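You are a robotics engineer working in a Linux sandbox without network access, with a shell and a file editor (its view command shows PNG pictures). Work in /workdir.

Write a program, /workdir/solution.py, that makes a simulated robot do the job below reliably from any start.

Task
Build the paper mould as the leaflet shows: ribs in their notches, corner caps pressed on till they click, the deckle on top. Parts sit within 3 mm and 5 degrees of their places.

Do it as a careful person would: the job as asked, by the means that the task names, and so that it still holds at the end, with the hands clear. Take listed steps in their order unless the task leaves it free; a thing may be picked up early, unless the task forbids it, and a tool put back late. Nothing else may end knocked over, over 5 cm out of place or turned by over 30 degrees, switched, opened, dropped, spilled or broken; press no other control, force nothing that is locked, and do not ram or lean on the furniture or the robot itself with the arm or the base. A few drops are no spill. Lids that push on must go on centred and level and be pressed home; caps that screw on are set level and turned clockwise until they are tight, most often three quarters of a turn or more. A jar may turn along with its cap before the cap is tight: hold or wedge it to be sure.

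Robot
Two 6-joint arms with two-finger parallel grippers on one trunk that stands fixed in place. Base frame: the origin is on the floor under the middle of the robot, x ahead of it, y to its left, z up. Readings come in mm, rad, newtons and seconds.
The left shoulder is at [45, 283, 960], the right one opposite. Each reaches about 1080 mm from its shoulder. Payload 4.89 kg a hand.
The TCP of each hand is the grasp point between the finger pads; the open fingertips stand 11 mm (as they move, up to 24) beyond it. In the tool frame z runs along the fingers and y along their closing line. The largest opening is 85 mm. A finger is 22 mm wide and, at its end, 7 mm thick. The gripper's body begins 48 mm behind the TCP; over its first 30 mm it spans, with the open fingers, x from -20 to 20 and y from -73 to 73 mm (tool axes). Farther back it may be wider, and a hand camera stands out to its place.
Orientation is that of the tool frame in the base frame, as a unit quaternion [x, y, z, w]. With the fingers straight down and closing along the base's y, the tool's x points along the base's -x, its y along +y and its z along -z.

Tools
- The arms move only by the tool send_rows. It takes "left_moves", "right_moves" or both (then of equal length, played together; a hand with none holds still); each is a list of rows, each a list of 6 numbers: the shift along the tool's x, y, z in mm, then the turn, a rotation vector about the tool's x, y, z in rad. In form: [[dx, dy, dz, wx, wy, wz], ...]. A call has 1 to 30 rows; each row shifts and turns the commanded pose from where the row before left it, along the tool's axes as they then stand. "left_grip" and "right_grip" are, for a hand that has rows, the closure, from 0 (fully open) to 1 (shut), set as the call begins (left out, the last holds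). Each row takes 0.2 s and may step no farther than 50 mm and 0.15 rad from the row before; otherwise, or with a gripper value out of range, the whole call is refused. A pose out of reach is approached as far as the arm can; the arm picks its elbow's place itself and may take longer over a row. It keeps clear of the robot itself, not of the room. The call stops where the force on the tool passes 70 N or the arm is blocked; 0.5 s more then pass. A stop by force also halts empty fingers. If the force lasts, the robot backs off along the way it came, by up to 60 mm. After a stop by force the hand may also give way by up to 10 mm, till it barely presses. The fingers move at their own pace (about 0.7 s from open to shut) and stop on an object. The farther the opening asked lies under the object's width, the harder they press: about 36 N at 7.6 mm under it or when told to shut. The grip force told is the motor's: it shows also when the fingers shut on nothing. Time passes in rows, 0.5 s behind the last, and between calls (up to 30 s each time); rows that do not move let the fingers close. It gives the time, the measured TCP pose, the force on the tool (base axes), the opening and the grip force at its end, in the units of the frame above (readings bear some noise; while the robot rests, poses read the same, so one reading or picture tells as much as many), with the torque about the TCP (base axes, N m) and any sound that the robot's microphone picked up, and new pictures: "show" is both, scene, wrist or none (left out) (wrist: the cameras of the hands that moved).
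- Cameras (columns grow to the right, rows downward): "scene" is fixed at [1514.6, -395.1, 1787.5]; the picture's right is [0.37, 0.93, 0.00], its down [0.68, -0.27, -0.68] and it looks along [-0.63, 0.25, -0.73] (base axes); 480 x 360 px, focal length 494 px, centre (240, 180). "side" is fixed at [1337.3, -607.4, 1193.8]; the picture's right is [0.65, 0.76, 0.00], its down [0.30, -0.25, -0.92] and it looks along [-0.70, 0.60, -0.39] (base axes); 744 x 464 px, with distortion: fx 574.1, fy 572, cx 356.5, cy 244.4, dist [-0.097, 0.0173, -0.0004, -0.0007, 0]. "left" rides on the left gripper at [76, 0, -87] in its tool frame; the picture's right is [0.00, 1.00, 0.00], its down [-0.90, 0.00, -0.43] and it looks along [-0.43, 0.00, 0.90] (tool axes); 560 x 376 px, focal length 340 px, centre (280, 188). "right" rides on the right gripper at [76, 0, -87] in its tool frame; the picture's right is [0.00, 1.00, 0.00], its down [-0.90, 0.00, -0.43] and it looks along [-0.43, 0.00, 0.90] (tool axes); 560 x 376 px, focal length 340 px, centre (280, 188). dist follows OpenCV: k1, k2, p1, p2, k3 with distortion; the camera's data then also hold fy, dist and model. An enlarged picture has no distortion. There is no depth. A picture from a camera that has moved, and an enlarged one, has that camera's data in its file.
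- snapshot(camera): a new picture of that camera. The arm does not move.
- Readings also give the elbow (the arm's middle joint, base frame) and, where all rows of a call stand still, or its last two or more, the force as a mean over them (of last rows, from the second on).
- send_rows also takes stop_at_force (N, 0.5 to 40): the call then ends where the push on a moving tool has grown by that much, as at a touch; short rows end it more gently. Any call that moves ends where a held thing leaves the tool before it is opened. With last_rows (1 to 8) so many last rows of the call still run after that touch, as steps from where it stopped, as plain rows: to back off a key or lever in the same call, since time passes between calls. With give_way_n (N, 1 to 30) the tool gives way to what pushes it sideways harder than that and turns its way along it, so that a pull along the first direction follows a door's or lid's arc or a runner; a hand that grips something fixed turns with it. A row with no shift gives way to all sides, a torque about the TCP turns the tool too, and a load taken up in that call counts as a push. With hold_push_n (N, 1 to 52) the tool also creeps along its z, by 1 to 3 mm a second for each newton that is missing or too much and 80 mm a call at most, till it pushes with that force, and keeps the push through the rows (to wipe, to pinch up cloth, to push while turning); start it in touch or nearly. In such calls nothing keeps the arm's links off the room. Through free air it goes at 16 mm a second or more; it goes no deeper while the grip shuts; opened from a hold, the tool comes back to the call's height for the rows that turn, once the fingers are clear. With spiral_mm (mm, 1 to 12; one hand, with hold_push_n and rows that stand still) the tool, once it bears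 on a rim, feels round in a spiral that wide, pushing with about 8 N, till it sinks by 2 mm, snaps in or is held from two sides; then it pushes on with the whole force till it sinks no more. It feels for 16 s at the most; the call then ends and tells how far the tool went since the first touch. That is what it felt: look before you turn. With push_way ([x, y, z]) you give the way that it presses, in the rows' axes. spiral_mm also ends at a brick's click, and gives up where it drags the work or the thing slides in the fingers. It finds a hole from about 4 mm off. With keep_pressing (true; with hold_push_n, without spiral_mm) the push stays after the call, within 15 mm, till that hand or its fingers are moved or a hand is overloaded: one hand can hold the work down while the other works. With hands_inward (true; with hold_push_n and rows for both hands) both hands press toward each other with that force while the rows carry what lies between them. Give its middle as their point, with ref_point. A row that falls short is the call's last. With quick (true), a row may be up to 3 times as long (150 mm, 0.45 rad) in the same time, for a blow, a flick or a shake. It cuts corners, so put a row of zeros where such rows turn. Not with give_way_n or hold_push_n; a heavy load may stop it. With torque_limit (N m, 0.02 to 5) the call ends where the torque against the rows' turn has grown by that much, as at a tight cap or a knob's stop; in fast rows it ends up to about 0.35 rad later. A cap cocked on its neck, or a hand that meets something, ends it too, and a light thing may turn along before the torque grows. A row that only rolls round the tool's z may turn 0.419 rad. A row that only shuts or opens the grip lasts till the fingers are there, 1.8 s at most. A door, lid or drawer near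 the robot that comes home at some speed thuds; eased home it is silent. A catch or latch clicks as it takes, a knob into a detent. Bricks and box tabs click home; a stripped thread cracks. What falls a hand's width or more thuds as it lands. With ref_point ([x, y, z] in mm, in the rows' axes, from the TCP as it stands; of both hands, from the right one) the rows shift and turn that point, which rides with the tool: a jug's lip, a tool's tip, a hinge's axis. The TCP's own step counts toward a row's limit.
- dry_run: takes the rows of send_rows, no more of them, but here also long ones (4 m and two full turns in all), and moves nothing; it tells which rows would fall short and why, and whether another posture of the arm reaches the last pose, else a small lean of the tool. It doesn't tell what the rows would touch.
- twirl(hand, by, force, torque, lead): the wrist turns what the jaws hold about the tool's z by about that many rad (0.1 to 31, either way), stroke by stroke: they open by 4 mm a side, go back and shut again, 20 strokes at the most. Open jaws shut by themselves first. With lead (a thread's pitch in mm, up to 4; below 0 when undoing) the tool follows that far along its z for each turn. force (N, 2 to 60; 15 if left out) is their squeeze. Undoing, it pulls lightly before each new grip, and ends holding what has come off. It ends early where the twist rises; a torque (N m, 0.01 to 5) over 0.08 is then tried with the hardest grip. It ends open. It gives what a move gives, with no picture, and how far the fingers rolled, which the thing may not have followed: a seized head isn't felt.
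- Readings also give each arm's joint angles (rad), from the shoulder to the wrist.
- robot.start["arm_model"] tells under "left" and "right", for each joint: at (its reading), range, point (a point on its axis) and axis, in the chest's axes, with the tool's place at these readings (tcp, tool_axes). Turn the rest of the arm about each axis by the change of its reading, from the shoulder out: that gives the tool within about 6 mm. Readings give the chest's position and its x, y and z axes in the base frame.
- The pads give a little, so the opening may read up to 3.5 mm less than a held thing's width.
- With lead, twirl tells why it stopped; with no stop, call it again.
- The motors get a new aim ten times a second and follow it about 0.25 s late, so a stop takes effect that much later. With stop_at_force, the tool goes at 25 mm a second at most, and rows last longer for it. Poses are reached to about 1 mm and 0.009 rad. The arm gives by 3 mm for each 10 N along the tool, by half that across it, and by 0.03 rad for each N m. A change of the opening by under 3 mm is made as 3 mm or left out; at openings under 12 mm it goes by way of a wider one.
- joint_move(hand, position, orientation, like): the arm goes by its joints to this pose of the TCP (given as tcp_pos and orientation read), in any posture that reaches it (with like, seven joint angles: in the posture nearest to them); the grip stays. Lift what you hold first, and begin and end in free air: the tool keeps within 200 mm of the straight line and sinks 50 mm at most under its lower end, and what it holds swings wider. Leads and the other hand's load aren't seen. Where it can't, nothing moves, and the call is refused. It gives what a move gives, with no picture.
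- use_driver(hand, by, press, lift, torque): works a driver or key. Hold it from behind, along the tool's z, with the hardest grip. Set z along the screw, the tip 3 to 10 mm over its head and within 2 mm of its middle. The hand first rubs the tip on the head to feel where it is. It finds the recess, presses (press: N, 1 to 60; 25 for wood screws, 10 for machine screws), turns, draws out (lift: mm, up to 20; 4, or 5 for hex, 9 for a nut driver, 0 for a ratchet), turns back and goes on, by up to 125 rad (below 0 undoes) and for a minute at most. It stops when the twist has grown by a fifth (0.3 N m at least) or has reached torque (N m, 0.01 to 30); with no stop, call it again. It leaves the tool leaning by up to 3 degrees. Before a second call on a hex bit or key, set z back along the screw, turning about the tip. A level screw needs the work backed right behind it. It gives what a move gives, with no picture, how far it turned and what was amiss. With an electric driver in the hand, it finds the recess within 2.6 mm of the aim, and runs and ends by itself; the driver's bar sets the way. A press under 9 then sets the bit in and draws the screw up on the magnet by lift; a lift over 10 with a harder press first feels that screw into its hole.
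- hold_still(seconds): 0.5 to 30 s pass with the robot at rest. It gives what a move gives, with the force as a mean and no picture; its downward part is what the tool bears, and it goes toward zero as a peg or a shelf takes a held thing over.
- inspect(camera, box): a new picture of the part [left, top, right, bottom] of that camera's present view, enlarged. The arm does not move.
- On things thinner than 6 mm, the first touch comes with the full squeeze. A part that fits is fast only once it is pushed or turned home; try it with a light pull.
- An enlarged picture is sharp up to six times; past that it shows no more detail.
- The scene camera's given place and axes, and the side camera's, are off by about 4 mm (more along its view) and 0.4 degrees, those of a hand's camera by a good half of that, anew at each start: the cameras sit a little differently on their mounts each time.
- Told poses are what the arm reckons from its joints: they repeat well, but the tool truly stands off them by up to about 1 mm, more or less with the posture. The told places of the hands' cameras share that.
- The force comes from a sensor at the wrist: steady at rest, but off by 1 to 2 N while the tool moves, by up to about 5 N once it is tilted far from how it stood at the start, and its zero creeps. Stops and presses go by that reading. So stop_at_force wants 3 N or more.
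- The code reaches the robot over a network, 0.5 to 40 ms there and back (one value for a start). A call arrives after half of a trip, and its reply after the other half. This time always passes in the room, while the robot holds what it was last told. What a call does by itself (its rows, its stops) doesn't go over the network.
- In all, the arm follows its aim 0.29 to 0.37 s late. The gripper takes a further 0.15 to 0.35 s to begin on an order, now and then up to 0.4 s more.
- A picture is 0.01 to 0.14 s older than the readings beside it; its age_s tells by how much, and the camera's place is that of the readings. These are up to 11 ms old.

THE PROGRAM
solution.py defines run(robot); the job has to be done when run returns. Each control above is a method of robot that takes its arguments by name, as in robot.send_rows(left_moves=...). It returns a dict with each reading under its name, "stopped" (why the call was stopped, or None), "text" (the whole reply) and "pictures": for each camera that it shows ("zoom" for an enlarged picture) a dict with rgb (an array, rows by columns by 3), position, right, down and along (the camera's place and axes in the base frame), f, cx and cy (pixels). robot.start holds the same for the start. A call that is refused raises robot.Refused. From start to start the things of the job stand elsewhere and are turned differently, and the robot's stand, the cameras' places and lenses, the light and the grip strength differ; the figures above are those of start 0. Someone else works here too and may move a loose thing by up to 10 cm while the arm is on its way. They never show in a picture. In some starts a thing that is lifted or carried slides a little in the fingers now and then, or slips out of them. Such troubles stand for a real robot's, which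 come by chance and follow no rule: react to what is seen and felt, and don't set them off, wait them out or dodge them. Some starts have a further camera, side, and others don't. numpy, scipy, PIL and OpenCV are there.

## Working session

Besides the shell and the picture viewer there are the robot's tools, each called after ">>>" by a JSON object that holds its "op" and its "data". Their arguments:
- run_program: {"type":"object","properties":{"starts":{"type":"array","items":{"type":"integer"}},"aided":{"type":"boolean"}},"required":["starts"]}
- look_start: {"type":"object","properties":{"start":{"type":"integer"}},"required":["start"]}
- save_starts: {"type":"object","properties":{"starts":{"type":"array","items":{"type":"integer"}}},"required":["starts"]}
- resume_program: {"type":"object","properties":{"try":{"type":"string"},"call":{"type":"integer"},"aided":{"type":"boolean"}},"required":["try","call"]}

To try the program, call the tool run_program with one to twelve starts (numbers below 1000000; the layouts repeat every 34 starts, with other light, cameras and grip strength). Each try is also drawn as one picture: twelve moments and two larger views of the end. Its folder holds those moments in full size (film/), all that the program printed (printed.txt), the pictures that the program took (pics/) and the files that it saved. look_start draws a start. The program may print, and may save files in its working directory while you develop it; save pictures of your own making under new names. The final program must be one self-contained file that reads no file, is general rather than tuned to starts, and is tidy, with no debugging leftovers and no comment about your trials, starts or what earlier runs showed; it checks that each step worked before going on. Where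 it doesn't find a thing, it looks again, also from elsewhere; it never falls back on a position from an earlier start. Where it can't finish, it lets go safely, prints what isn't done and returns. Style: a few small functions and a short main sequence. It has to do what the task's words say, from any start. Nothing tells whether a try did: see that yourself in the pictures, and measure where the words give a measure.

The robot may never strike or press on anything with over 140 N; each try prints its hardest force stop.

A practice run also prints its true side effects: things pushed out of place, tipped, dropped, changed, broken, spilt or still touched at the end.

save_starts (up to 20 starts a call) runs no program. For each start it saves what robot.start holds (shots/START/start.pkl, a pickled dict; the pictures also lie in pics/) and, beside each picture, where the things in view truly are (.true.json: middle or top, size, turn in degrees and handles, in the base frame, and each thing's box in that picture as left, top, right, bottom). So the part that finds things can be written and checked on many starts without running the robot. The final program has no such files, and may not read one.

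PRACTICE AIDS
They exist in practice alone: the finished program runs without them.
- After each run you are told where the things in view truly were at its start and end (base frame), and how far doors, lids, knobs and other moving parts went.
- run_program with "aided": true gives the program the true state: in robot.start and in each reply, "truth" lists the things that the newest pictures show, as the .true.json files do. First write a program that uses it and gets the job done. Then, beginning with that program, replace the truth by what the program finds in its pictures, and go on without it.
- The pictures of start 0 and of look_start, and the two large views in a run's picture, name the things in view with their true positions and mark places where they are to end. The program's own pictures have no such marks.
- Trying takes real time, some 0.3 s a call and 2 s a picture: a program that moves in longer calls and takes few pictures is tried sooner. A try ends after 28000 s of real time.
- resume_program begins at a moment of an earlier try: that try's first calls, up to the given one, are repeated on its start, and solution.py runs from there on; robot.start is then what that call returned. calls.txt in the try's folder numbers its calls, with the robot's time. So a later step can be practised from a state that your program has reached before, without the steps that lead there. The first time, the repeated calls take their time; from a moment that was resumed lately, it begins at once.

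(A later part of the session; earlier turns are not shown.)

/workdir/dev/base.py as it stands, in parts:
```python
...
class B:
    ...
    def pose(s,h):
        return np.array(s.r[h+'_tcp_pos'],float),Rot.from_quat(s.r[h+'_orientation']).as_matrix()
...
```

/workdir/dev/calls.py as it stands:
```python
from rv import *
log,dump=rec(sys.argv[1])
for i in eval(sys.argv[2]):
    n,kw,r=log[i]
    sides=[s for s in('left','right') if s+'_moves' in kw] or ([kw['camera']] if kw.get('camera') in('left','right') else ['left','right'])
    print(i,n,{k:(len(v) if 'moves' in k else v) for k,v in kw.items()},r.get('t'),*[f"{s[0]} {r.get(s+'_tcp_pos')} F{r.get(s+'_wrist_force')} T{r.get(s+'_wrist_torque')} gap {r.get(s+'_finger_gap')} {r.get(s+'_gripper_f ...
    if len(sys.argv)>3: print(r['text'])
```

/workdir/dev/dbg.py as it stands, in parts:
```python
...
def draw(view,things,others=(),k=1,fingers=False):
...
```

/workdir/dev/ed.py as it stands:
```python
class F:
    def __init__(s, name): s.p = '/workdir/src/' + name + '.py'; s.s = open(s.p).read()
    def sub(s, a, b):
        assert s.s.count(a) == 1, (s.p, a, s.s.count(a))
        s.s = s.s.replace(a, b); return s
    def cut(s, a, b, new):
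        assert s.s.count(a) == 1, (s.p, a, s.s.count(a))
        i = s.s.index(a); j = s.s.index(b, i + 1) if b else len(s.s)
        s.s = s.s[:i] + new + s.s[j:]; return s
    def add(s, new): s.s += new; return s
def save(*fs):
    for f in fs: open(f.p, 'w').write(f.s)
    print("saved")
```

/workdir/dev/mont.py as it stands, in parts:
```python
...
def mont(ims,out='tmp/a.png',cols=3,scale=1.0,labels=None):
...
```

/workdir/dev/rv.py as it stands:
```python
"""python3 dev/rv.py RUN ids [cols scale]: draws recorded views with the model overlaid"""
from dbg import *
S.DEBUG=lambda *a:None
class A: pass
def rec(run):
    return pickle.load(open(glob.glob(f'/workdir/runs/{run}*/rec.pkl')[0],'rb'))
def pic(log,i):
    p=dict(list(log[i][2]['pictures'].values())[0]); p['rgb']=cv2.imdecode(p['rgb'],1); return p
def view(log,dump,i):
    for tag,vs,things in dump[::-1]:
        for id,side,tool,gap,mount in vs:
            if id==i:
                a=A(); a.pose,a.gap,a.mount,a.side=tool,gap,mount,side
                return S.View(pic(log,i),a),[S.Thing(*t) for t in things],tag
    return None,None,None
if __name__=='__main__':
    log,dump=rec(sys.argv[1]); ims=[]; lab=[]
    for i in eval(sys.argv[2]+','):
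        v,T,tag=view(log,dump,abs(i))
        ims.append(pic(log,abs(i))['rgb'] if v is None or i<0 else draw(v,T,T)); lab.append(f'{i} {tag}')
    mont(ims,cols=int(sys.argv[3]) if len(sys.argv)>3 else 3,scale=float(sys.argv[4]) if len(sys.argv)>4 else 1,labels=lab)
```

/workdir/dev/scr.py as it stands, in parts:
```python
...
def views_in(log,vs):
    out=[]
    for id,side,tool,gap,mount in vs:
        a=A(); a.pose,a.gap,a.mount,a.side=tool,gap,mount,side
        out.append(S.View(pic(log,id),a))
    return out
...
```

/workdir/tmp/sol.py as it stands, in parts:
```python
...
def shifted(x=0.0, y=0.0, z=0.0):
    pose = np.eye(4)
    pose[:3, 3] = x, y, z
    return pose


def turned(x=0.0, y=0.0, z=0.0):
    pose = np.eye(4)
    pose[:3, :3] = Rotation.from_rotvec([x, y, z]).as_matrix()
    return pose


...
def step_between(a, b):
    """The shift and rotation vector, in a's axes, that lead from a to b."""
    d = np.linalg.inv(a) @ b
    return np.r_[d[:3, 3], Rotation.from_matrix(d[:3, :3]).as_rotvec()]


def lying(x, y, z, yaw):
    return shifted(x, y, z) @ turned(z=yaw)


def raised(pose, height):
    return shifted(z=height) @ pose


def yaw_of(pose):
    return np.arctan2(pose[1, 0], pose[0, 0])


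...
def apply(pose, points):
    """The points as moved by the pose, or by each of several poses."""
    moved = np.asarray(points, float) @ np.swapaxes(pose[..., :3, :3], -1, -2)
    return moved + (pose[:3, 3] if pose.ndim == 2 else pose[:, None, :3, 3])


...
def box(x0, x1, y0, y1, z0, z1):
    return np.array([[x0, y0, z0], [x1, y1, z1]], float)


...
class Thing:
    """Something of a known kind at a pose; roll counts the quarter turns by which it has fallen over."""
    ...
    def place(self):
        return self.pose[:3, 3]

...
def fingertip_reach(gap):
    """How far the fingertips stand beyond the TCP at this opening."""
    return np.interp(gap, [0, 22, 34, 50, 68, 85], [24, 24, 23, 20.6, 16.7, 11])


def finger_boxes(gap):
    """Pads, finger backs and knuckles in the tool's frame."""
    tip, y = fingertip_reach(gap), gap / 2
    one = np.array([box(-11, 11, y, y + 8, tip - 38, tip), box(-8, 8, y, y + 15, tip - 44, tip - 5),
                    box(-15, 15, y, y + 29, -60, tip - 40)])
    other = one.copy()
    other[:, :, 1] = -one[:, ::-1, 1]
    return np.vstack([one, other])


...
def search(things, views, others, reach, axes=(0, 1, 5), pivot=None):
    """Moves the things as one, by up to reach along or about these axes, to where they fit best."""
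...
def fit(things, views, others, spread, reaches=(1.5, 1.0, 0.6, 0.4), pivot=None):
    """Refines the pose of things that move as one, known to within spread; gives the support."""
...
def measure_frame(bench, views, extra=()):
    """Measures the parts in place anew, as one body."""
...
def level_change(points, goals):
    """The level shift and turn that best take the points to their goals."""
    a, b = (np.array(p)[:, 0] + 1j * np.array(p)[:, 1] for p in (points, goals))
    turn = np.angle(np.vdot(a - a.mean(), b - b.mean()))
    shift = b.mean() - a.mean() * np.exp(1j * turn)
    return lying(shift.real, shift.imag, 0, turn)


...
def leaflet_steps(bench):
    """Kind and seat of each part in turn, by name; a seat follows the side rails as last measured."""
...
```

```bash
cd /workdir; python3 dev/rv.py 029_start157 '353,354,355,356,357,358,360,361,362' 3 1.0; python3 dev/calls.py 029_start157 'range(345,367)'
```

```text
345 send_rows {'left_moves': 3, 'right_moves': 3} 487.6 l [287.4, 157.3, 796.0] F[-0.9, -0.1, -0.4] T[0.0, -0.14, 0.0] gap 62.1 0.0 r [350.3, -19.0, 793.9] F[0.4, -0.2, -1.3] T[0.05, 0.04, -0.01] gap 62.1 0.0 
346 send_rows {'left_moves': 7, 'right_moves': 7, 'stop_at_force': 7} 489.7 l [287.6, 157.4, 770.7] F[-0.3, 0.6, -0.2] T[-0.1, -0.06, 0.02] gap 62.1 0.2 r [350.4, -19.5, 769.2] F[0.5, -0.3, -1.0] T[0.07, 0.05, -0.01] gap 62.1 0.0 
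347 send_rows {'left_moves': 8, 'right_moves': 8, 'hold_push_n': 14.0, 'hands_inward': True} 492.0 l [288.0, 154.4, 770.6] F[-4.1, 12.0, 2.5] T[0.16, 0.06, -0.1] gap 62.1 0.4 r [348.8, -16.3, 769.0] F[6.3, -13.8, 0.9] T[-0.17, 0.18, 0.11] gap 62.1 0.8 
348 send_rows {'left_moves': 9, 'right_moves': 9, 'hold_push_n': 14.0, 'hands_inward': True} 494.5 l [287.2, 154.5, 803.0] F[-4.9, 13.9, -1.3] T[0.17, -0.02, -0.08] gap 62.1 0.0 r [348.4, -16.2, 801.8] F[5.4, -12.9, -2.2] T[-0.28, 0.07, 0.15] gap 62.1 0.7 
349 send_rows {'left_moves': 30, 'right_moves': 30, 'hold_push_n': 14.0, 'hands_inward': True} 501.2 l [406.2, 90.9, 803.0] F[-5.8, 13.6, -1.2] T[0.14, -0.09, -0.47] gap 62.4 1.6 r [423.4, -89.7, 803.6] F[5.2, -12.9, -1.2] T[-0.22, 0.0, -0.16] gap 62.1 0.2 
350 send_rows {'left_moves': 13, 'right_moves': 13, 'hold_push_n': 14.0, 'hands_inward': True} 504.5 l [458.3, 61.7, 803.0] F[-4.9, 13.1, -0.9] T[0.28, -0.07, -0.52] gap 62.4 2.3 r [455.8, -119.7, 803.7] F[5.1, -13.2, -1.3] T[-0.26, 0.06, -0.35] gap 62.4 1.2 
351 send_rows {'left_moves': 30, 'right_moves': 30, 'hold_push_n': 14.0, 'hands_inward': True} 511.2 l [579.3, 62.1, 803.4] F[-5.4, 12.7, -1.2] T[0.26, -0.13, -0.5] gap 62.4 2.0 r [576.4, -119.5, 804.7] F[4.3, -12.1, -1.0] T[-0.33, -0.06, -0.37] gap 62.4 1.9 
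352 send_rows {'left_moves': 5, 'right_moves': 5, 'hold_push_n': 14.0, 'hands_inward': True} 512.9 l [598.6, 61.4, 802.4] F[-4.6, 15.0, -1.5] T[0.14, -0.08, -0.51] gap 62.4 1.4 r [596.6, -120.0, 805.0] F[4.2, -13.9, -1.1] T[-0.32, -0.02, -0.28] gap 62.4 1.7 
353 snapshot {'camera': 'left'} None l None FNone TNone gap None None 
354 inspect {'camera': 'left', 'box': [374, 247, 560, 373]} None l None FNone TNone gap None None 
355 inspect {'camera': 'left', 'box': [0, 248, 186, 374]} None l None FNone TNone gap None None 
356 snapshot {'camera': 'right'} None r None FNone TNone gap None None 
357 inspect {'camera': 'right', 'box': [0, 232, 186, 358]} None r None FNone TNone gap None None 
358 inspect {'camera': 'right', 'box': [374, 237, 560, 363]} None r None FNone TNone gap None None 
359 send_rows {'left_moves': 4, 'right_moves': 4, 'hold_push_n': 14.0, 'hands_inward': True} 514.9 l [598.6, 59.8, 799.5] F[-4.4, 14.0, -0.8] T[0.26, -0.03, -0.47] gap 62.4 1.9 r [599.5, -121.7, 801.4] F[4.8, -13.6, -1.2] T[-0.34, 0.09, -0.26] gap 62.4 1.7 
360 snapshot {'camera': 'left'} None l None FNone TNone gap None None 
361 inspect {'camera': 'left', 'box': [374, 226, 560, 352]} None l None FNone TNone gap None None 
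362 inspect {'camera': 'left', 'box': [0, 230, 186, 356]} None l None FNone TNone gap None None 
363 send_rows {'left_moves': 5, 'right_moves': 5} 516.8 l [599.4, 63.9, 801.3] F[-0.5, -0.3, -0.1] T[0.02, -0.09, 0.01] gap 62.1 0.1 r [598.2, -126.5, 801.6] F[0.7, 1.2, -1.1] T[-0.18, 0.07, -0.04] gap 62.1 0.0 
364 send_rows {'left_moves': 4, 'right_moves': 4} 518.3 l [599.9, 63.6, 867.2] F[-0.4, -0.2, -0.5] T[0.01, -0.06, -0.01] gap 62.1 0.1 r [598.4, -126.4, 866.5] F[0.8, 0.4, -1.0] T[-0.05, 0.1, -0.03] gap 62.1 0.0 
365 send_rows {'left_moves': 1, 'left_grip': 0.0} 519.6 l [599.6, 63.5, 866.4] F[-0.7, -0.5, -0.5] T[0.06, -0.1, 0.0] gap 84.8 0.1 
366 send_rows {'right_moves': 1, 'right_grip': 0.0} 520.9 r [598.3, -126.3, 866.5] F[0.9, 0.2, -1.1] T[-0.04, 0.1, -0.04] gap 84.8 0.0 
```

View /workdir/tmp/a.png

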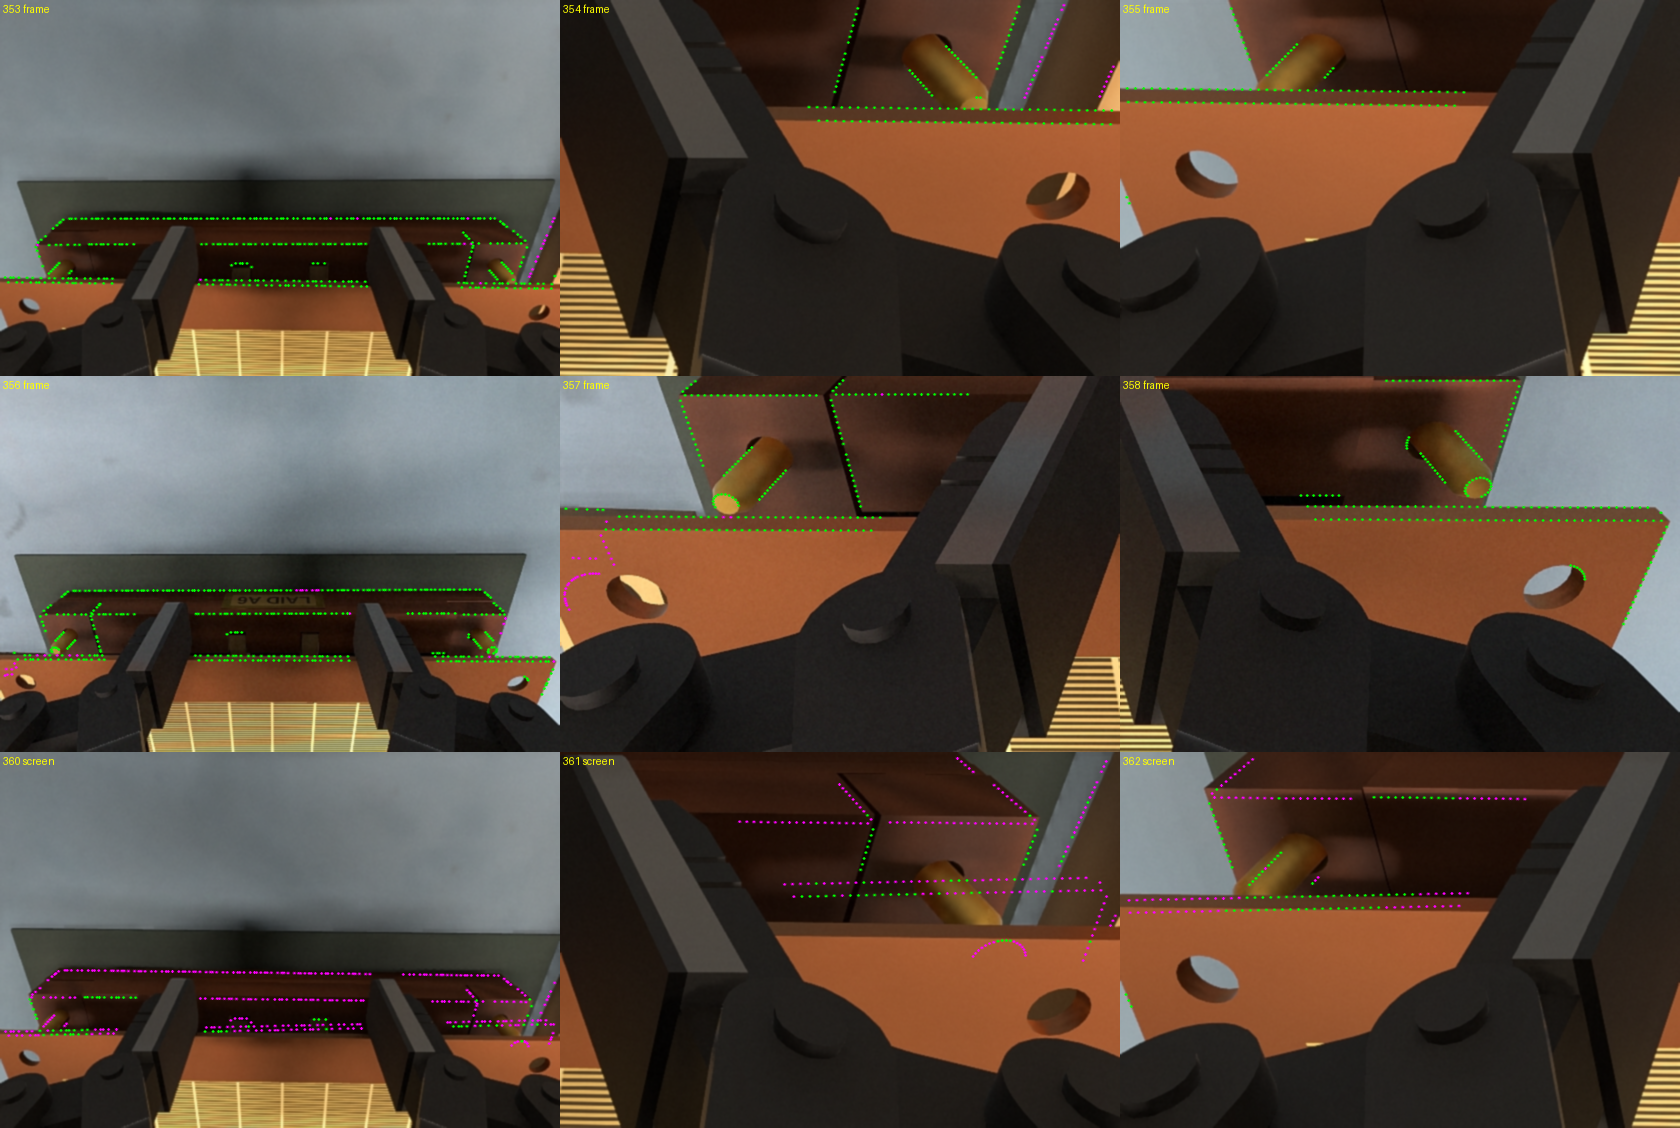

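```bash
cd /workdir/dev; cat > fing.py <<'E'
from rv import *
ims=[]
for run,i in eval(sys.argv[1]):
    log,dump=rec(run); v,T,tag=view(log,dump,i)
    v.rgb=255*(v.rgb/255)**0.6
    ims.append(draw(v,[t for t in T if t.kind=='screen'],T,k=1.5,fingers=True))
mont(ims,cols=2,scale=1)
E
grep -m1 -A12 "screen hold" ../runs/029_start186/log.txt | tail -n 3;  grep "holes\|threaded" ../runs/029_start186/log.txt; python3 fing.py "[('029_start157',353),('029_start157',354),('028_start155',320),('028_start155',321)]"
```

```text
#389 carry 159.50 [ 1.7 14.1 -1. ] [ -1.  -14.7   0.1]
#390 carry 159.05 [ 1.7 15.1 -0.3] [ -1.8 -14.8   0.3]
#391 carry 159.21 [ 2.4 14.5 -0.8] [ -2.2 -14.3   0.3]
#399 holes [ 1.14 -2.39  1.12 -0.02 -1.32 -0.2  -1.3  -2.68]
#406 holes [-0.56  0.7  -0.56 -0.72 -0.22 -0.42 -0.21 -0.39]
#413 holes [ 0.29  0.9   0.28  0.12  0.14  0.5   0.14 -0.12]
#414 threaded 17.86 1.80Traceback (most recent call last):
  File "/workdir/dev/fing.py", line 7, in <module>
    mont(ims,cols=2,scale=1)
    ~~~~^^^^^^^^^^^^^^^^^^^^
  File "/workdir/dev/mont.py", line 13, in mont
    W.save(out)
    ~~~~~~^^^^^
    fp = builtins.open(filename, "w+b")
FileNotFoundError: [Errno 2] No such file or directory: 'tmp/a.png'
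```

```bash
cd /workdir; python3 dev/fing.py "[('029_start157',353),('029_start157',354),('028_start155',320),('028_start155',321)]"
```

```text
(no output)
```

View /workdir/tmp/a.png

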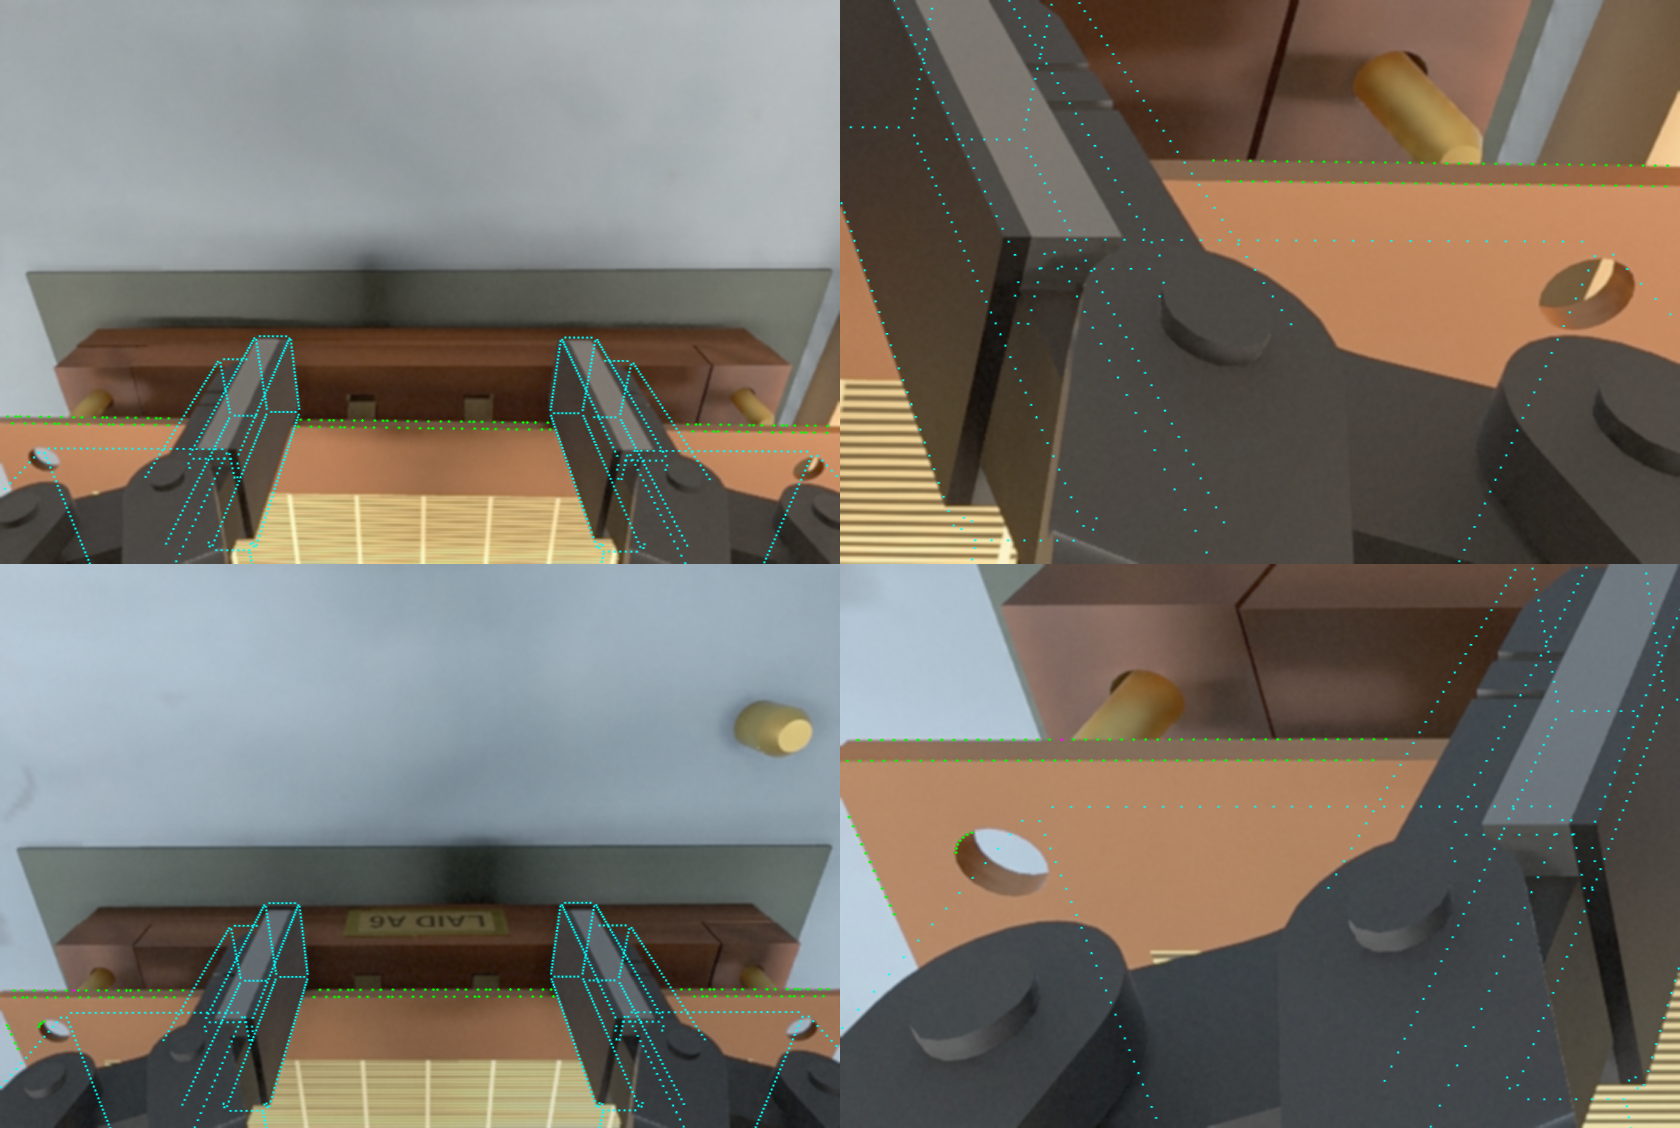

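```bash
cd /workdir/dev; python3 - <<'E'
from ed import *
e=F('a_geom')
e.sub("box(-15, 15, y, y + 29, -60, tip - 40)])", "box(-15, 15, y, y + 16, -60, tip - 40), box(-15, 15, y, y + 32, -60, tip - 50)])")
save(e)
E
cd ..; grep -m2 "held <rib\|held <deckle" runs/028_start155/log.txt; grep -m1 "held <deckle" runs/028_start155/log.txt; python3 dev/fing.py "[('029_start157',353),('028_start155',342),('028_start155',331),('028_start152',335)]"
```

```text
saved
#61 held <rib [635.8 147.7 754.3] 2.8> (0.95 0.96) [0.05 0.03 -0.06|0 1 -1.8] (v61)
#197 held <rib [548.9  19.8 805.8] 90.2> (0.96 0.96) [-0.49 0.07 -0.01|0 1 -0.2] (v197)
#493 held <deckle [598.5  20.  819.3] -0.1> (0.95 0.95) [-0.08 -0.02 -0.71|2 1 -0.2] (v493)
```

View /workdir/tmp/a.png

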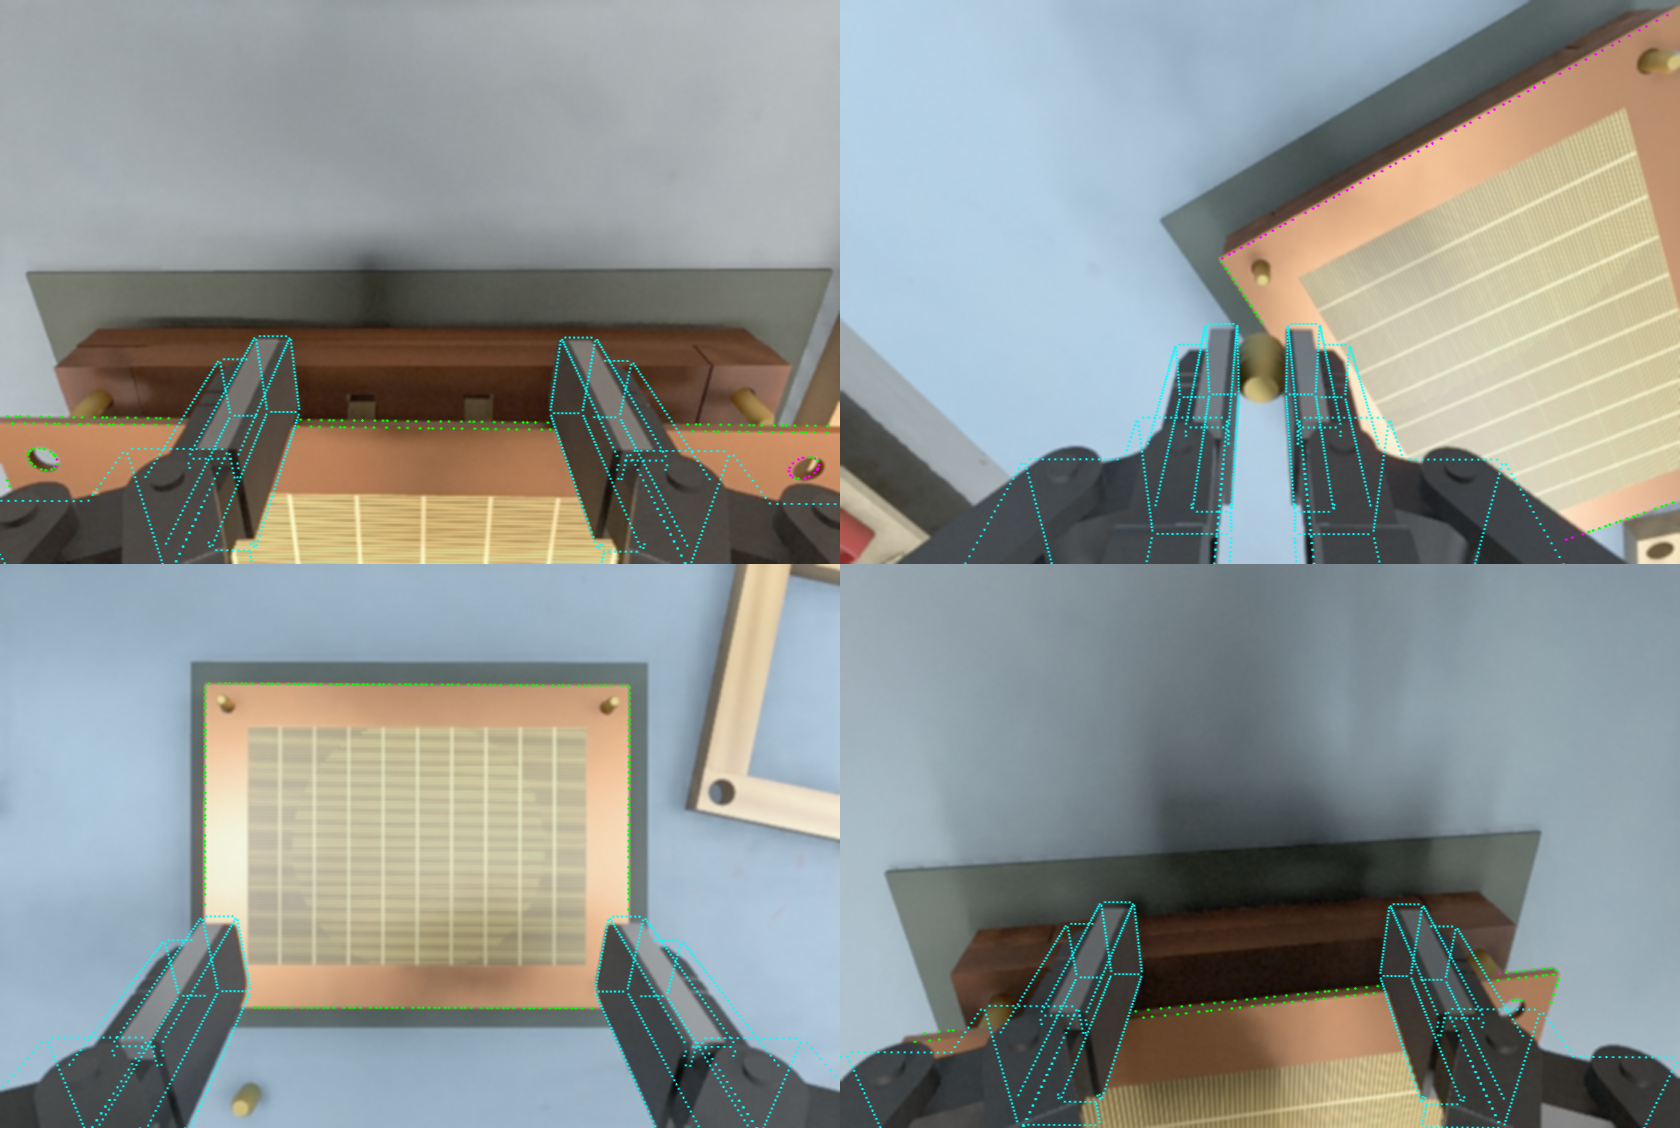

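```bash
cd /workdir/dev; python3 - <<'E'
from ed import *
e=F('a_geom')
e.sub("box(-15, 15, y, y + 16, -60, tip - 40), box(-15, 15, y, y + 32, -60, tip - 50)])", "box(-15, 15, y, y + 14, -60, tip - 40), box(-15, 15, y, y + 32, -60, tip - 48)])")
save(e)
E
cat > scr2.py <<'E'
from scr import *
def nominal(Vs,ref):
    a,b=[V[0].tool for V in Vs]; m=(a[:3,3]+b[:3,3])/2
    d=a[:3,3]-b[:3,3]; yaw=np.arctan2(d[1],d[0]); y0=S.yaw_of(ref)
    yaw=y0+(yaw-y0+np.pi/4)%(np.pi/2)-np.pi/4
    return S.lying(m[0],m[1],m[2]-(14 if abs(a[2,2])>.995 else 9.7),yaw)
def frame(T,V):
    B=type('B',(),{})(); fr=[t for t in T if t.kind in('side rail','end rail','rib')]
    rails=sorted([t for t in fr if t.kind=='side rail'],key=lambda t:t.place[1])
    B.built={'labelled side rail':rails[0],'plain side rail':rails[1],**{i:t for i,t in enumerate(fr) if t.kind!='side rail'}}
    B.parts=T; B.table=rails[0].place[2]-3; S.measure_frame(B,V)
    return S.leaflet_steps(B)['screen'][1]()
def near_of(screen,V): return sorted(([x,y,0] for x,y in S.CORNERS),key=lambda p:np.linalg.norm(S.apply(screen.pose,p)-V[0].tool[:3,3]))[:2]
def chained(screen,Vs,T):
    out=[]
    for V in Vs:
        S.search([screen],V[:1],[],3.0); f=S.fit([screen],V,T,S.SCREEN_SPREAD,(4,3,2.5,2,1.5,1,.6,.4)); n=near_of(screen,V)
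        out.append((f,S.apply(frame(T,V),n)-S.apply(screen.pose,n)))
    return out
def joint(screen,Vs,T):
    W=[V[0] for V in Vs]; S.search([screen],W,[],5.0); S.fit([screen],W,[],S.SCREEN_SPREAD,(4,3,2)); r=screen.pose; out=[]
    for V in Vs:
        screen.pose=r; f=S.fit([screen],V,T,S.SCREEN_SPREAD,(3,2,1.5,1,.6,.4)); n=near_of(screen,V)
        out.append((f,S.apply(frame(T,V),n)-S.apply(screen.pose,n)))
    return out
def joint2(screen,Vs,T):
    W=[V[0] for V in Vs]; S.search([screen],W,[],5.0); S.fit([screen],W,[],S.SCREEN_SPREAD,(4,3,2)); r=screen.pose; out=[]
    for V in Vs:
        screen.pose=r; S.search([screen],V,[],2.0,(0,1,2)); f=S.fit([screen],V,T,S.SCREEN_SPREAD,(2,1.5,1,.6,.4)); n=near_of(screen,V)
        out.append((f,S.apply(frame(T,V),n)-S.apply(screen.pose,n)))
    return out
def job(run):
    log,dump=rec(run); E=[d for d in dump if d[0]=='screen']; res=[]
    for e0,e1 in list(zip(E[::2],E[1::2]))[:2]:
        Vs=[views_in(log,e[1]) for e in (e0,e1)]; row=[]
        if Vs[0][0].arm.side!='left': continue
        for proc in (chained,joint,joint2):
            T=[S.Thing(*t) for t in e0[2]]; screen=[t for t in T if t.kind=='screen'][0]
            screen.pose=nominal(Vs,screen.pose)
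            try: o=proc(screen,Vs,T)
            except S.Trouble: row.append((0,9,9)); continue
            d=np.vstack([x[1] for x in o]); pts=np.array([p for V in Vs for p in S.apply(screen.pose,near_of(screen,V))])
            ch=S.level_change(pts,pts+d); resid=np.linalg.norm((S.apply(ch,pts)-pts-d)[:,:2],axis=1).max()
            row.append((min(x[0] for x in o),resid,np.ptp(d[:,2])))
        res.append((abs(Vs[0][0].tool[1,3]-Vs[1][0].tool[1,3])>100,np.array(row)))
    return run,res
if __name__=='__main__':
    runs=[d.split('/')[-1] for d in sorted(glob.glob('/workdir/runs/02[2-9]_*'))]
    R={True:[],False:[]}
    with mp.Pool(4) as p:
        for run,rs in p.imap(job,runs):
            for long,r in rs:
                R[long].append(r)
                if r[:,0].min()<0.75 or r[:,1].max()>1.0: print(run,long,*[f"| {a:.2f} {b:4.1f} {c:4.1f}" for a,b,c in r])
    for k in R: print(k,len(R[k]),np.mean(R[k],0).round(2).tolist())
E
time python3 scr2.py
```

```text
saved
022_start114 False | 0.71  3.3  0.7 | 0.95  1.3  4.5 | 0.95  1.3  4.5
022_start117 False | 0.93  0.3  0.4 | 0.54  1.0  2.5 | 0.93  0.4  0.7
022_start118 False | 0.99  1.0  0.7 | 0.99  1.2  0.6 | 0.99  1.2  0.6
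022_start118 False | 0.99  1.3  0.6 | 0.99  1.1  0.3 | 0.99  1.1  0.3
022_start120 False | 0.99  0.7  4.2 | 0.65  1.4  5.2 | 0.66  1.3  5.3
022_start121 True | 0.86  1.8  2.0 | 0.97  0.5  2.2 | 0.98  0.3  1.8
022_start121 True | 0.87  1.7  1.7 | 0.99  0.3  2.0 | 0.99  0.1  1.8
022_start122 True | 0.97  1.0  1.3 | 0.96  1.1  1.4 | 0.95  1.3  1.9
022_start122 True | 0.80  3.4  3.8 | 0.62  1.8  2.8 | 0.63  1.5  3.1
023_start125 True | 0.82  3.4  4.9 | 0.49  0.7  2.0 | 0.97  0.6  1.3
023_start125 True | 0.82  2.4  3.1 | 0.54  1.0  2.4 | 0.99  0.8  1.5
023_start126 False | 0.94  0.1  3.7 | 0.60  1.2  4.2 | 0.55  1.2  4.1
023_start128 True | 0.89  2.0  1.6 | 0.64  2.8  2.9 | 0.99  0.3  1.8
023_start128 True | 0.88  1.9  2.1 | 0.31  1.2  2.0 | 0.99  0.4  2.4
024_start123 True | 0.79  3.5  2.7 | 0.94  0.4  3.8 | 0.94  0.4  3.8
024_start123 True | 0.84  3.2  3.3 | 0.99  0.2  3.0 | 0.99  0.2  3.0
024_start129 False | 0.13  2.8  2.7 | 0.96  0.2  4.6 | 0.96  0.2  4.6
024_start129 False | 0.12  4.3  3.2 | 0.59  1.3  5.0 | 0.95  0.2  4.2
026_start13 False | 0.98  1.4  4.9 | 0.98  0.2  4.3 | 0.98  0.2  4.3
026_start13 False | 0.75  3.2  0.7 | 0.99  0.3  4.3 | 0.99  0.3  4.3
027_start134 False | 0.74  3.2  2.2 | 0.97  1.5  7.0 | 0.97  1.5  7.0
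027_start134 False | 0.74  3.4  1.1 | 0.97  1.3  6.0 | 0.60  1.3  6.5
027_start135 False | 0.96  0.2  0.8 | 0.64  0.7  1.7 | 0.96  0.4  1.2
027_start136 False | 0.75  4.3  1.2 | 0.96  0.4  4.8 | 0.96  0.4  4.8
027_start136 False | 0.74  3.9  1.5 | 0.95  0.5  4.6 | 0.95  0.5  4.6
027_start137 False | 0.97  1.4  2.3 | 0.97  1.4  2.2 | 0.97  1.4  2.2
027_start140 False | 0.96  0.7  2.7 | 0.83  0.9  0.7 | 0.89  3.2  2.5
027_start143 False | 0.75  3.0  2.1 | 0.94  1.0  3.4 | 0.62  0.9  3.9
027_start143 False | 0.75  3.0  1.7 | 0.57  0.7  4.5 | 0.64  1.0  4.6
027_start144 False | 0.96  0.5  3.7 | 0.96  0.6  3.9 | 0.56  1.0  4.4
027_start144 False | 0.98  0.4  2.2 | 0.97  0.6  2.5 | 0.65  0.6  2.5
028_start139 False | 0.83  1.3  1.4 | 0.93  1.3  3.8 | 0.93  1.3  3.8
028_start143 False | 0.92  0.5  4.0 | 0.72  0.2  3.0 | 0.62  1.3  3.3
028_start143 False | 0.81  3.0  0.6 | 0.92  0.1  3.7 | 0.64  1.3  3.7
028_start146 False | 0.96  0.4  3.6 | 0.51  1.0  2.4 | 0.96  0.4  3.7
028_start148 False | 0.68  2.1  0.8 | 0.50  0.6  1.1 | 0.95  1.8  3.6
028_start148 False | 0.90  2.1  0.8 | 0.97  0.7  3.1 | 0.97  0.7  2.9
028_start149 False | 0.76  1.1  2.9 | 0.99  0.2  5.6 | 0.99  0.2  5.6
028_start152 False | 0.99  1.0  3.3 | 0.99  1.5  4.1 | 0.99  1.5  4.1
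028_start152 False | 0.99  0.4  1.3 | 0.99  1.4  3.1 | 0.99  1.4  3.1
029_start156 True | 0.96  1.0  2.3 | 0.94  1.6  1.9 | 0.97  1.3  1.8
029_start156 True | 0.87  1.8  1.9 | 0.98  0.7  3.0 | 0.97  0.8  3.0
029_start157 True | 0.97  0.6  3.9 | 0.86  2.6  2.3 | 0.86  1.7  2.5
029_start158 True | 0.82  2.4  2.2 | 0.94  1.1  1.4 | 0.94  1.1  1.7
029_start158 True | 0.84  1.2  1.9 | 0.96  0.5  1.4 | 0.97  0.5  1.6
029_start159 True | 0.97  1.4  1.2 | 0.98  1.7  1.4 | 0.98  2.0  1.8
029_start159 True | 0.97  1.9  1.7 | 0.97  2.2  2.1 | 0.98  2.1  2.0
029_start161 False | 0.74  3.0  1.3 | 0.70  1.5  1.8 | 0.70  1.8  1.4
029_start161 False | 0.73  2.8  1.7 | 0.72  0.5  3.1 | 0.73  0.9  2.5
029_start163 False | 0.86  1.4  1.3 | 0.65  1.4  3.4 | 0.65  1.4  3.5
029_start163 False | 0.93  1.6  0.9 | 0.96  0.2  3.9 | 0.96  0.6  4.3
029_start165 True | 0.84  1.9  3.8 | 0.51  0.7  2.4 | 0.95  0.7  2.1
029_start165 True | 0.96  0.7  3.3 | 0.58  0.4  0.9 | 0.97  0.6  1.8
True 33 [[0.92, 1.33, 1.97], [0.87, 0.82, 1.73], [0.96, 0.69, 1.71]]
False 90 [[0.91, 0.95, 2.9], [0.91, 0.58, 3.45], [0.92, 0.62, 3.49]]
real	1m5.212s
user	2m2.329s
sys	0m2.899s
```

```bash
cd /workdir/dev; cat > scr3.py <<'E'
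from scr2 import *
def own(V,Vs):
    half=80 if np.linalg.norm(Vs[0][0].tool[:3,3]-Vs[1][0].tool[:3,3])<205 else 105
    t=V[0].tool; lean=0 if abs(t[2,2])>.995 else 0.15
    best=None
    for l in {lean,-lean}:
        h=S.fingertip_reach(62)-4-28*lean
        hold=S.turned(z=np.pi/2*(half==80))@S.turned(x=l)@S.shifted(half+11,0,h)@S.turned(z=np.pi)@S.FINGERS_DOWN
        p=t@np.linalg.inv(hold)
        if best is None or p[2,2]>best[2,2]: best=p
    return best
def make(starts,spread,reaches,axes,reach,nv):
  def proc(screen,Vs,T):
    out=[]
    for V in Vs:
        p0=own(V,Vs); trials=[]; piv=V[0].tool@S.shifted(z=14)
        for dz in starts:
            screen.pose=S.raised(p0,dz)
            S.search([screen],V[:nv],[],reach,axes,piv)
            trials.append((S.fit([screen],V,T,spread,reaches,piv),screen.pose))
        f,screen.pose=max(trials,key=lambda t:t[0]); n=near_of(screen,V)
        n=sorted(n,key=lambda q:(S.apply(screen.pose,q)-V[0].tool[:3,3])@V[0].tool[:3,1])
        H=S.apply(screen.pose,n); seat=frame(T,V); P=S.apply(seat,[[x,y,0] for x,y in S.CORNERS])
        P=np.array([P[np.linalg.norm(P-h,axis=1).argmin()] for h in H])
        out.append((f,H,P,S.step_between(piv,screen.pose@np.linalg.inv(p0)@piv)))
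    return out
  return proc
PROCS=[make((0,),[1.5,4,2,.02,.02,.02],(2,1.5,1,.6,.4),(1,),5,1),
       make((0,-2,2),[1.5,4,2,.02,.02,.02],(2,1.5,1,.6,.4),(1,),5,1),
       make((0,-2,2),[1.5,4,2,.02,.02,.02],(2,1.5,1,.6,.4),(1,3),4,3),
       make((0,-1.5,1.5,-3,3),[1.5,4,2,.02,.02,.02],(1.5,1.5,1,.6,.4),(1,5),4,3)]
def job(run):
    log,dump=rec(run); E=[d for d in dump if d[0]=='screen']; res=[]
    for e0,e1 in list(zip(E[::2],E[1::2]))[:2]:
        Vs=[views_in(log,e[1]) for e in (e0,e1)]; row=[]
        if Vs[0][0].arm.side!='left': continue
        for proc in PROCS:
            T=[S.Thing(*t) for t in e0[2]]; screen=[t for t in T if t.kind=='screen'][0]
            try: o=proc(screen,Vs,T)
            except S.Trouble: row.append((0,9,9)); continue
            H=np.vstack([x[1] for x in o]); P=np.vstack([x[2] for x in o])
            ch=S.level_change(H,P); resid=np.linalg.norm((S.apply(ch,H)-P)[:,:2],axis=1).max()
            row.append((min(x[0] for x in o),resid,np.ptp((H-P)[:,2])))
        res.append((abs(Vs[0][0].tool[1,3]-Vs[1][0].tool[1,3])>100,np.array(row),[x[3] for x in o]))
    return run,res
if __name__=='__main__':
    runs=[d.split('/')[-1] for d in sorted(glob.glob('/workdir/runs/02[2-9]_*'))]
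    R={True:[],False:[]}; D=[]
    with mp.Pool(4) as p:
        for run,rs in p.imap(job,runs):
            for long,r,d in rs:
                R[long].append(r); D+=d
                if r[1:,0].min()<0.8 or r[1:,1].max()>1.2: print(run,long,*[f"| {a:.2f} {b:4.1f} {c:4.1f}" for a,b,c in r])
    for k in R: print(k,len(R[k]),np.mean(R[k],0).round(2).tolist())
    print((np.percentile(D,[0,5,50,95,100],axis=0)*[1,1,1,1e3,1e3,1e3]).round(1))
E
time python3 scr3.py
```

```text
022_start119 False | 0.53  1.4  2.7 | 0.97  0.7  4.9 | 0.72  0.5  5.2 | 0.97  0.8  4.8
022_start121 True | 0.61  2.2  3.0 | 0.86  0.3  3.8 | 0.84  1.8  6.3 | 0.86  1.7  4.8
022_start121 True | 0.62  2.0  3.3 | 0.87  0.6  3.7 | 0.85  2.6  4.9 | 0.87  1.5  4.8
022_start122 True | 0.39  2.2  5.0 | 0.84  1.5  3.0 | 0.81  2.4  4.2 | 0.97  1.2  1.5
023_start124 True | 0.43  1.0  3.6 | 0.98  0.2  1.3 | 0.98  0.1  1.1 | 0.79  1.8  3.1
023_start124 True | 0.38  2.7  1.4 | 0.98  0.4  0.8 | 0.65  0.3  1.3 | 0.80  1.8  2.6
023_start128 True | 0.30  0.7  1.3 | 0.64  1.2  2.3 | 0.58  1.8  3.1 | 0.81  2.1  4.0
023_start128 True | 0.43  1.7  5.5 | 0.62  1.3  2.5 | 0.97  0.4  2.4 | 0.81  1.2  4.3
023_start132 False | 0.97  0.2  3.7 | 0.98  0.3  4.0 | 0.64  0.9  4.5 | 0.98  0.3  3.9
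024_start129 False | 0.46  1.7  3.5 | 0.96  0.1  4.5 | 0.59  0.8  5.4 | 0.96  0.2  4.7
024_start129 False | 0.46  1.7  2.5 | 0.58  0.9  4.8 | 0.58  0.9  4.8 | 0.95  0.2  4.2
026_start13 False | 0.98  0.3  4.4 | 0.98  0.2  4.4 | 0.61  0.9  5.2 | 0.98  0.3  4.4
026_start13 False | 0.99  0.3  4.5 | 0.99  0.3  4.4 | 0.58  1.0  5.3 | 0.99  0.4  4.6
026_start2 False | 0.61  1.3  4.6 | 0.95  0.3  4.7 | 0.95  0.4  4.7 | 0.86  1.2  6.2
027_start134 False | 0.97  1.5  7.3 | 0.97  1.5  7.3 | 0.97  1.5  7.0 | 0.97  1.6  7.6
027_start134 False | 0.96  1.2  6.3 | 0.96  1.2  6.3 | 0.97  1.3  6.0 | 0.97  1.4  6.5
027_start137 False | 0.97  0.3  2.4 | 0.97  0.3  2.4 | 0.61  1.0  2.8 | 0.97  0.4  2.4
027_start140 False | 0.58  1.1  3.3 | 0.93  0.3  2.7 | 0.81  0.9  1.1 | 0.83  1.2  0.5
028_start147 False | 0.63  1.0  1.1 | 0.98  0.5  0.7 | 0.59  0.8  1.8 | 0.98  0.5  0.7
028_start148 False | 0.54  1.4  4.9 | 0.97  0.3  3.0 | 0.61  0.9  4.2 | 0.97  0.5  3.2
028_start150 False | 0.97  0.8  4.0 | 0.97  0.8  4.0 | 0.66  0.6  4.2 | 0.97  0.8  4.0
028_start152 False | 0.99  1.4  2.6 | 0.99  1.3  2.6 | 0.99  1.2  3.7 | 0.99  1.2  3.4
028_start152 False | 0.99  1.2  2.1 | 0.99  0.3  1.1 | 0.99  1.0  2.6 | 0.99  1.3  2.3
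028_start155 True | 0.43  1.3  2.2 | 0.99  0.1  0.7 | 0.68  0.9  2.0 | 0.99  0.1  0.9
028_start155 True | 0.43  1.4  2.1 | 0.99  0.2  0.8 | 0.68  1.0  2.0 | 0.98  0.1  0.7
029_start157 True | 0.84  2.1  2.9 | 0.94  0.6  4.8 | 0.84  1.5  3.3 | 0.84  1.7  3.0
029_start158 True | 0.57  1.2  2.9 | 0.95  0.2  1.6 | 0.82  1.5  4.3 | 0.82  1.6  4.3
029_start158 True | 0.60  1.0  3.0 | 0.73  0.7  3.8 | 0.81  1.8  4.2 | 0.81  1.9  4.3
029_start159 True | 0.55  0.9  3.1 | 0.97  0.2  0.4 | 0.65  1.9  0.8 | 0.96  0.5  1.9
029_start159 True | 0.91  0.8  2.3 | 0.98  0.4  0.8 | 0.65  0.9  0.3 | 0.97  0.9  2.2
029_start162 True | 0.56  1.8  1.6 | 0.94  0.4  2.4 | 0.85  0.9  3.0 | 0.88  1.2  2.0
029_start163 False | 0.86  1.3  6.3 | 0.95  0.3  4.4 | 0.62  0.6  4.8 | 0.95  0.3  4.4
029_start165 True | 0.42  1.8  3.2 | 0.92  1.1  3.5 | 0.63  1.0  4.4 | 0.96  0.4  2.2
029_start165 True | 0.52  1.6  2.3 | 0.96  0.8  2.7 | 0.66  1.3  5.9 | 0.96  0.8  2.5
029_start186 True | 0.97  0.4  0.3 | 0.97  0.4  0.3 | 0.84  1.2  2.5 | 0.83  1.1  2.5
True 33 [[0.61, 1.4, 2.7], [0.92, 0.49, 1.96], [0.83, 1.0, 2.8], [0.91, 0.94, 2.51]]
False 90 [[0.72, 0.86, 4.05], [0.96, 0.41, 3.61], [0.9, 0.53, 3.85], [0.95, 0.46, 3.66]]
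[[ -0.8  -4.7  -3.4 -12.9 -45.1 -14.2]
 [ -0.4  -3.   -2.3  -9.  -28.7  -9.2]
 [  0.3   0.   -0.3   0.6  -8.2  -0.1]
 [  0.9   2.3   1.9  11.5   8.5   8.8]
 [  1.1   4.5   3.1  25.9  19.2  25.8]]
real	1m29.429s
user	2m50.892s
sys	0m2.004s
```

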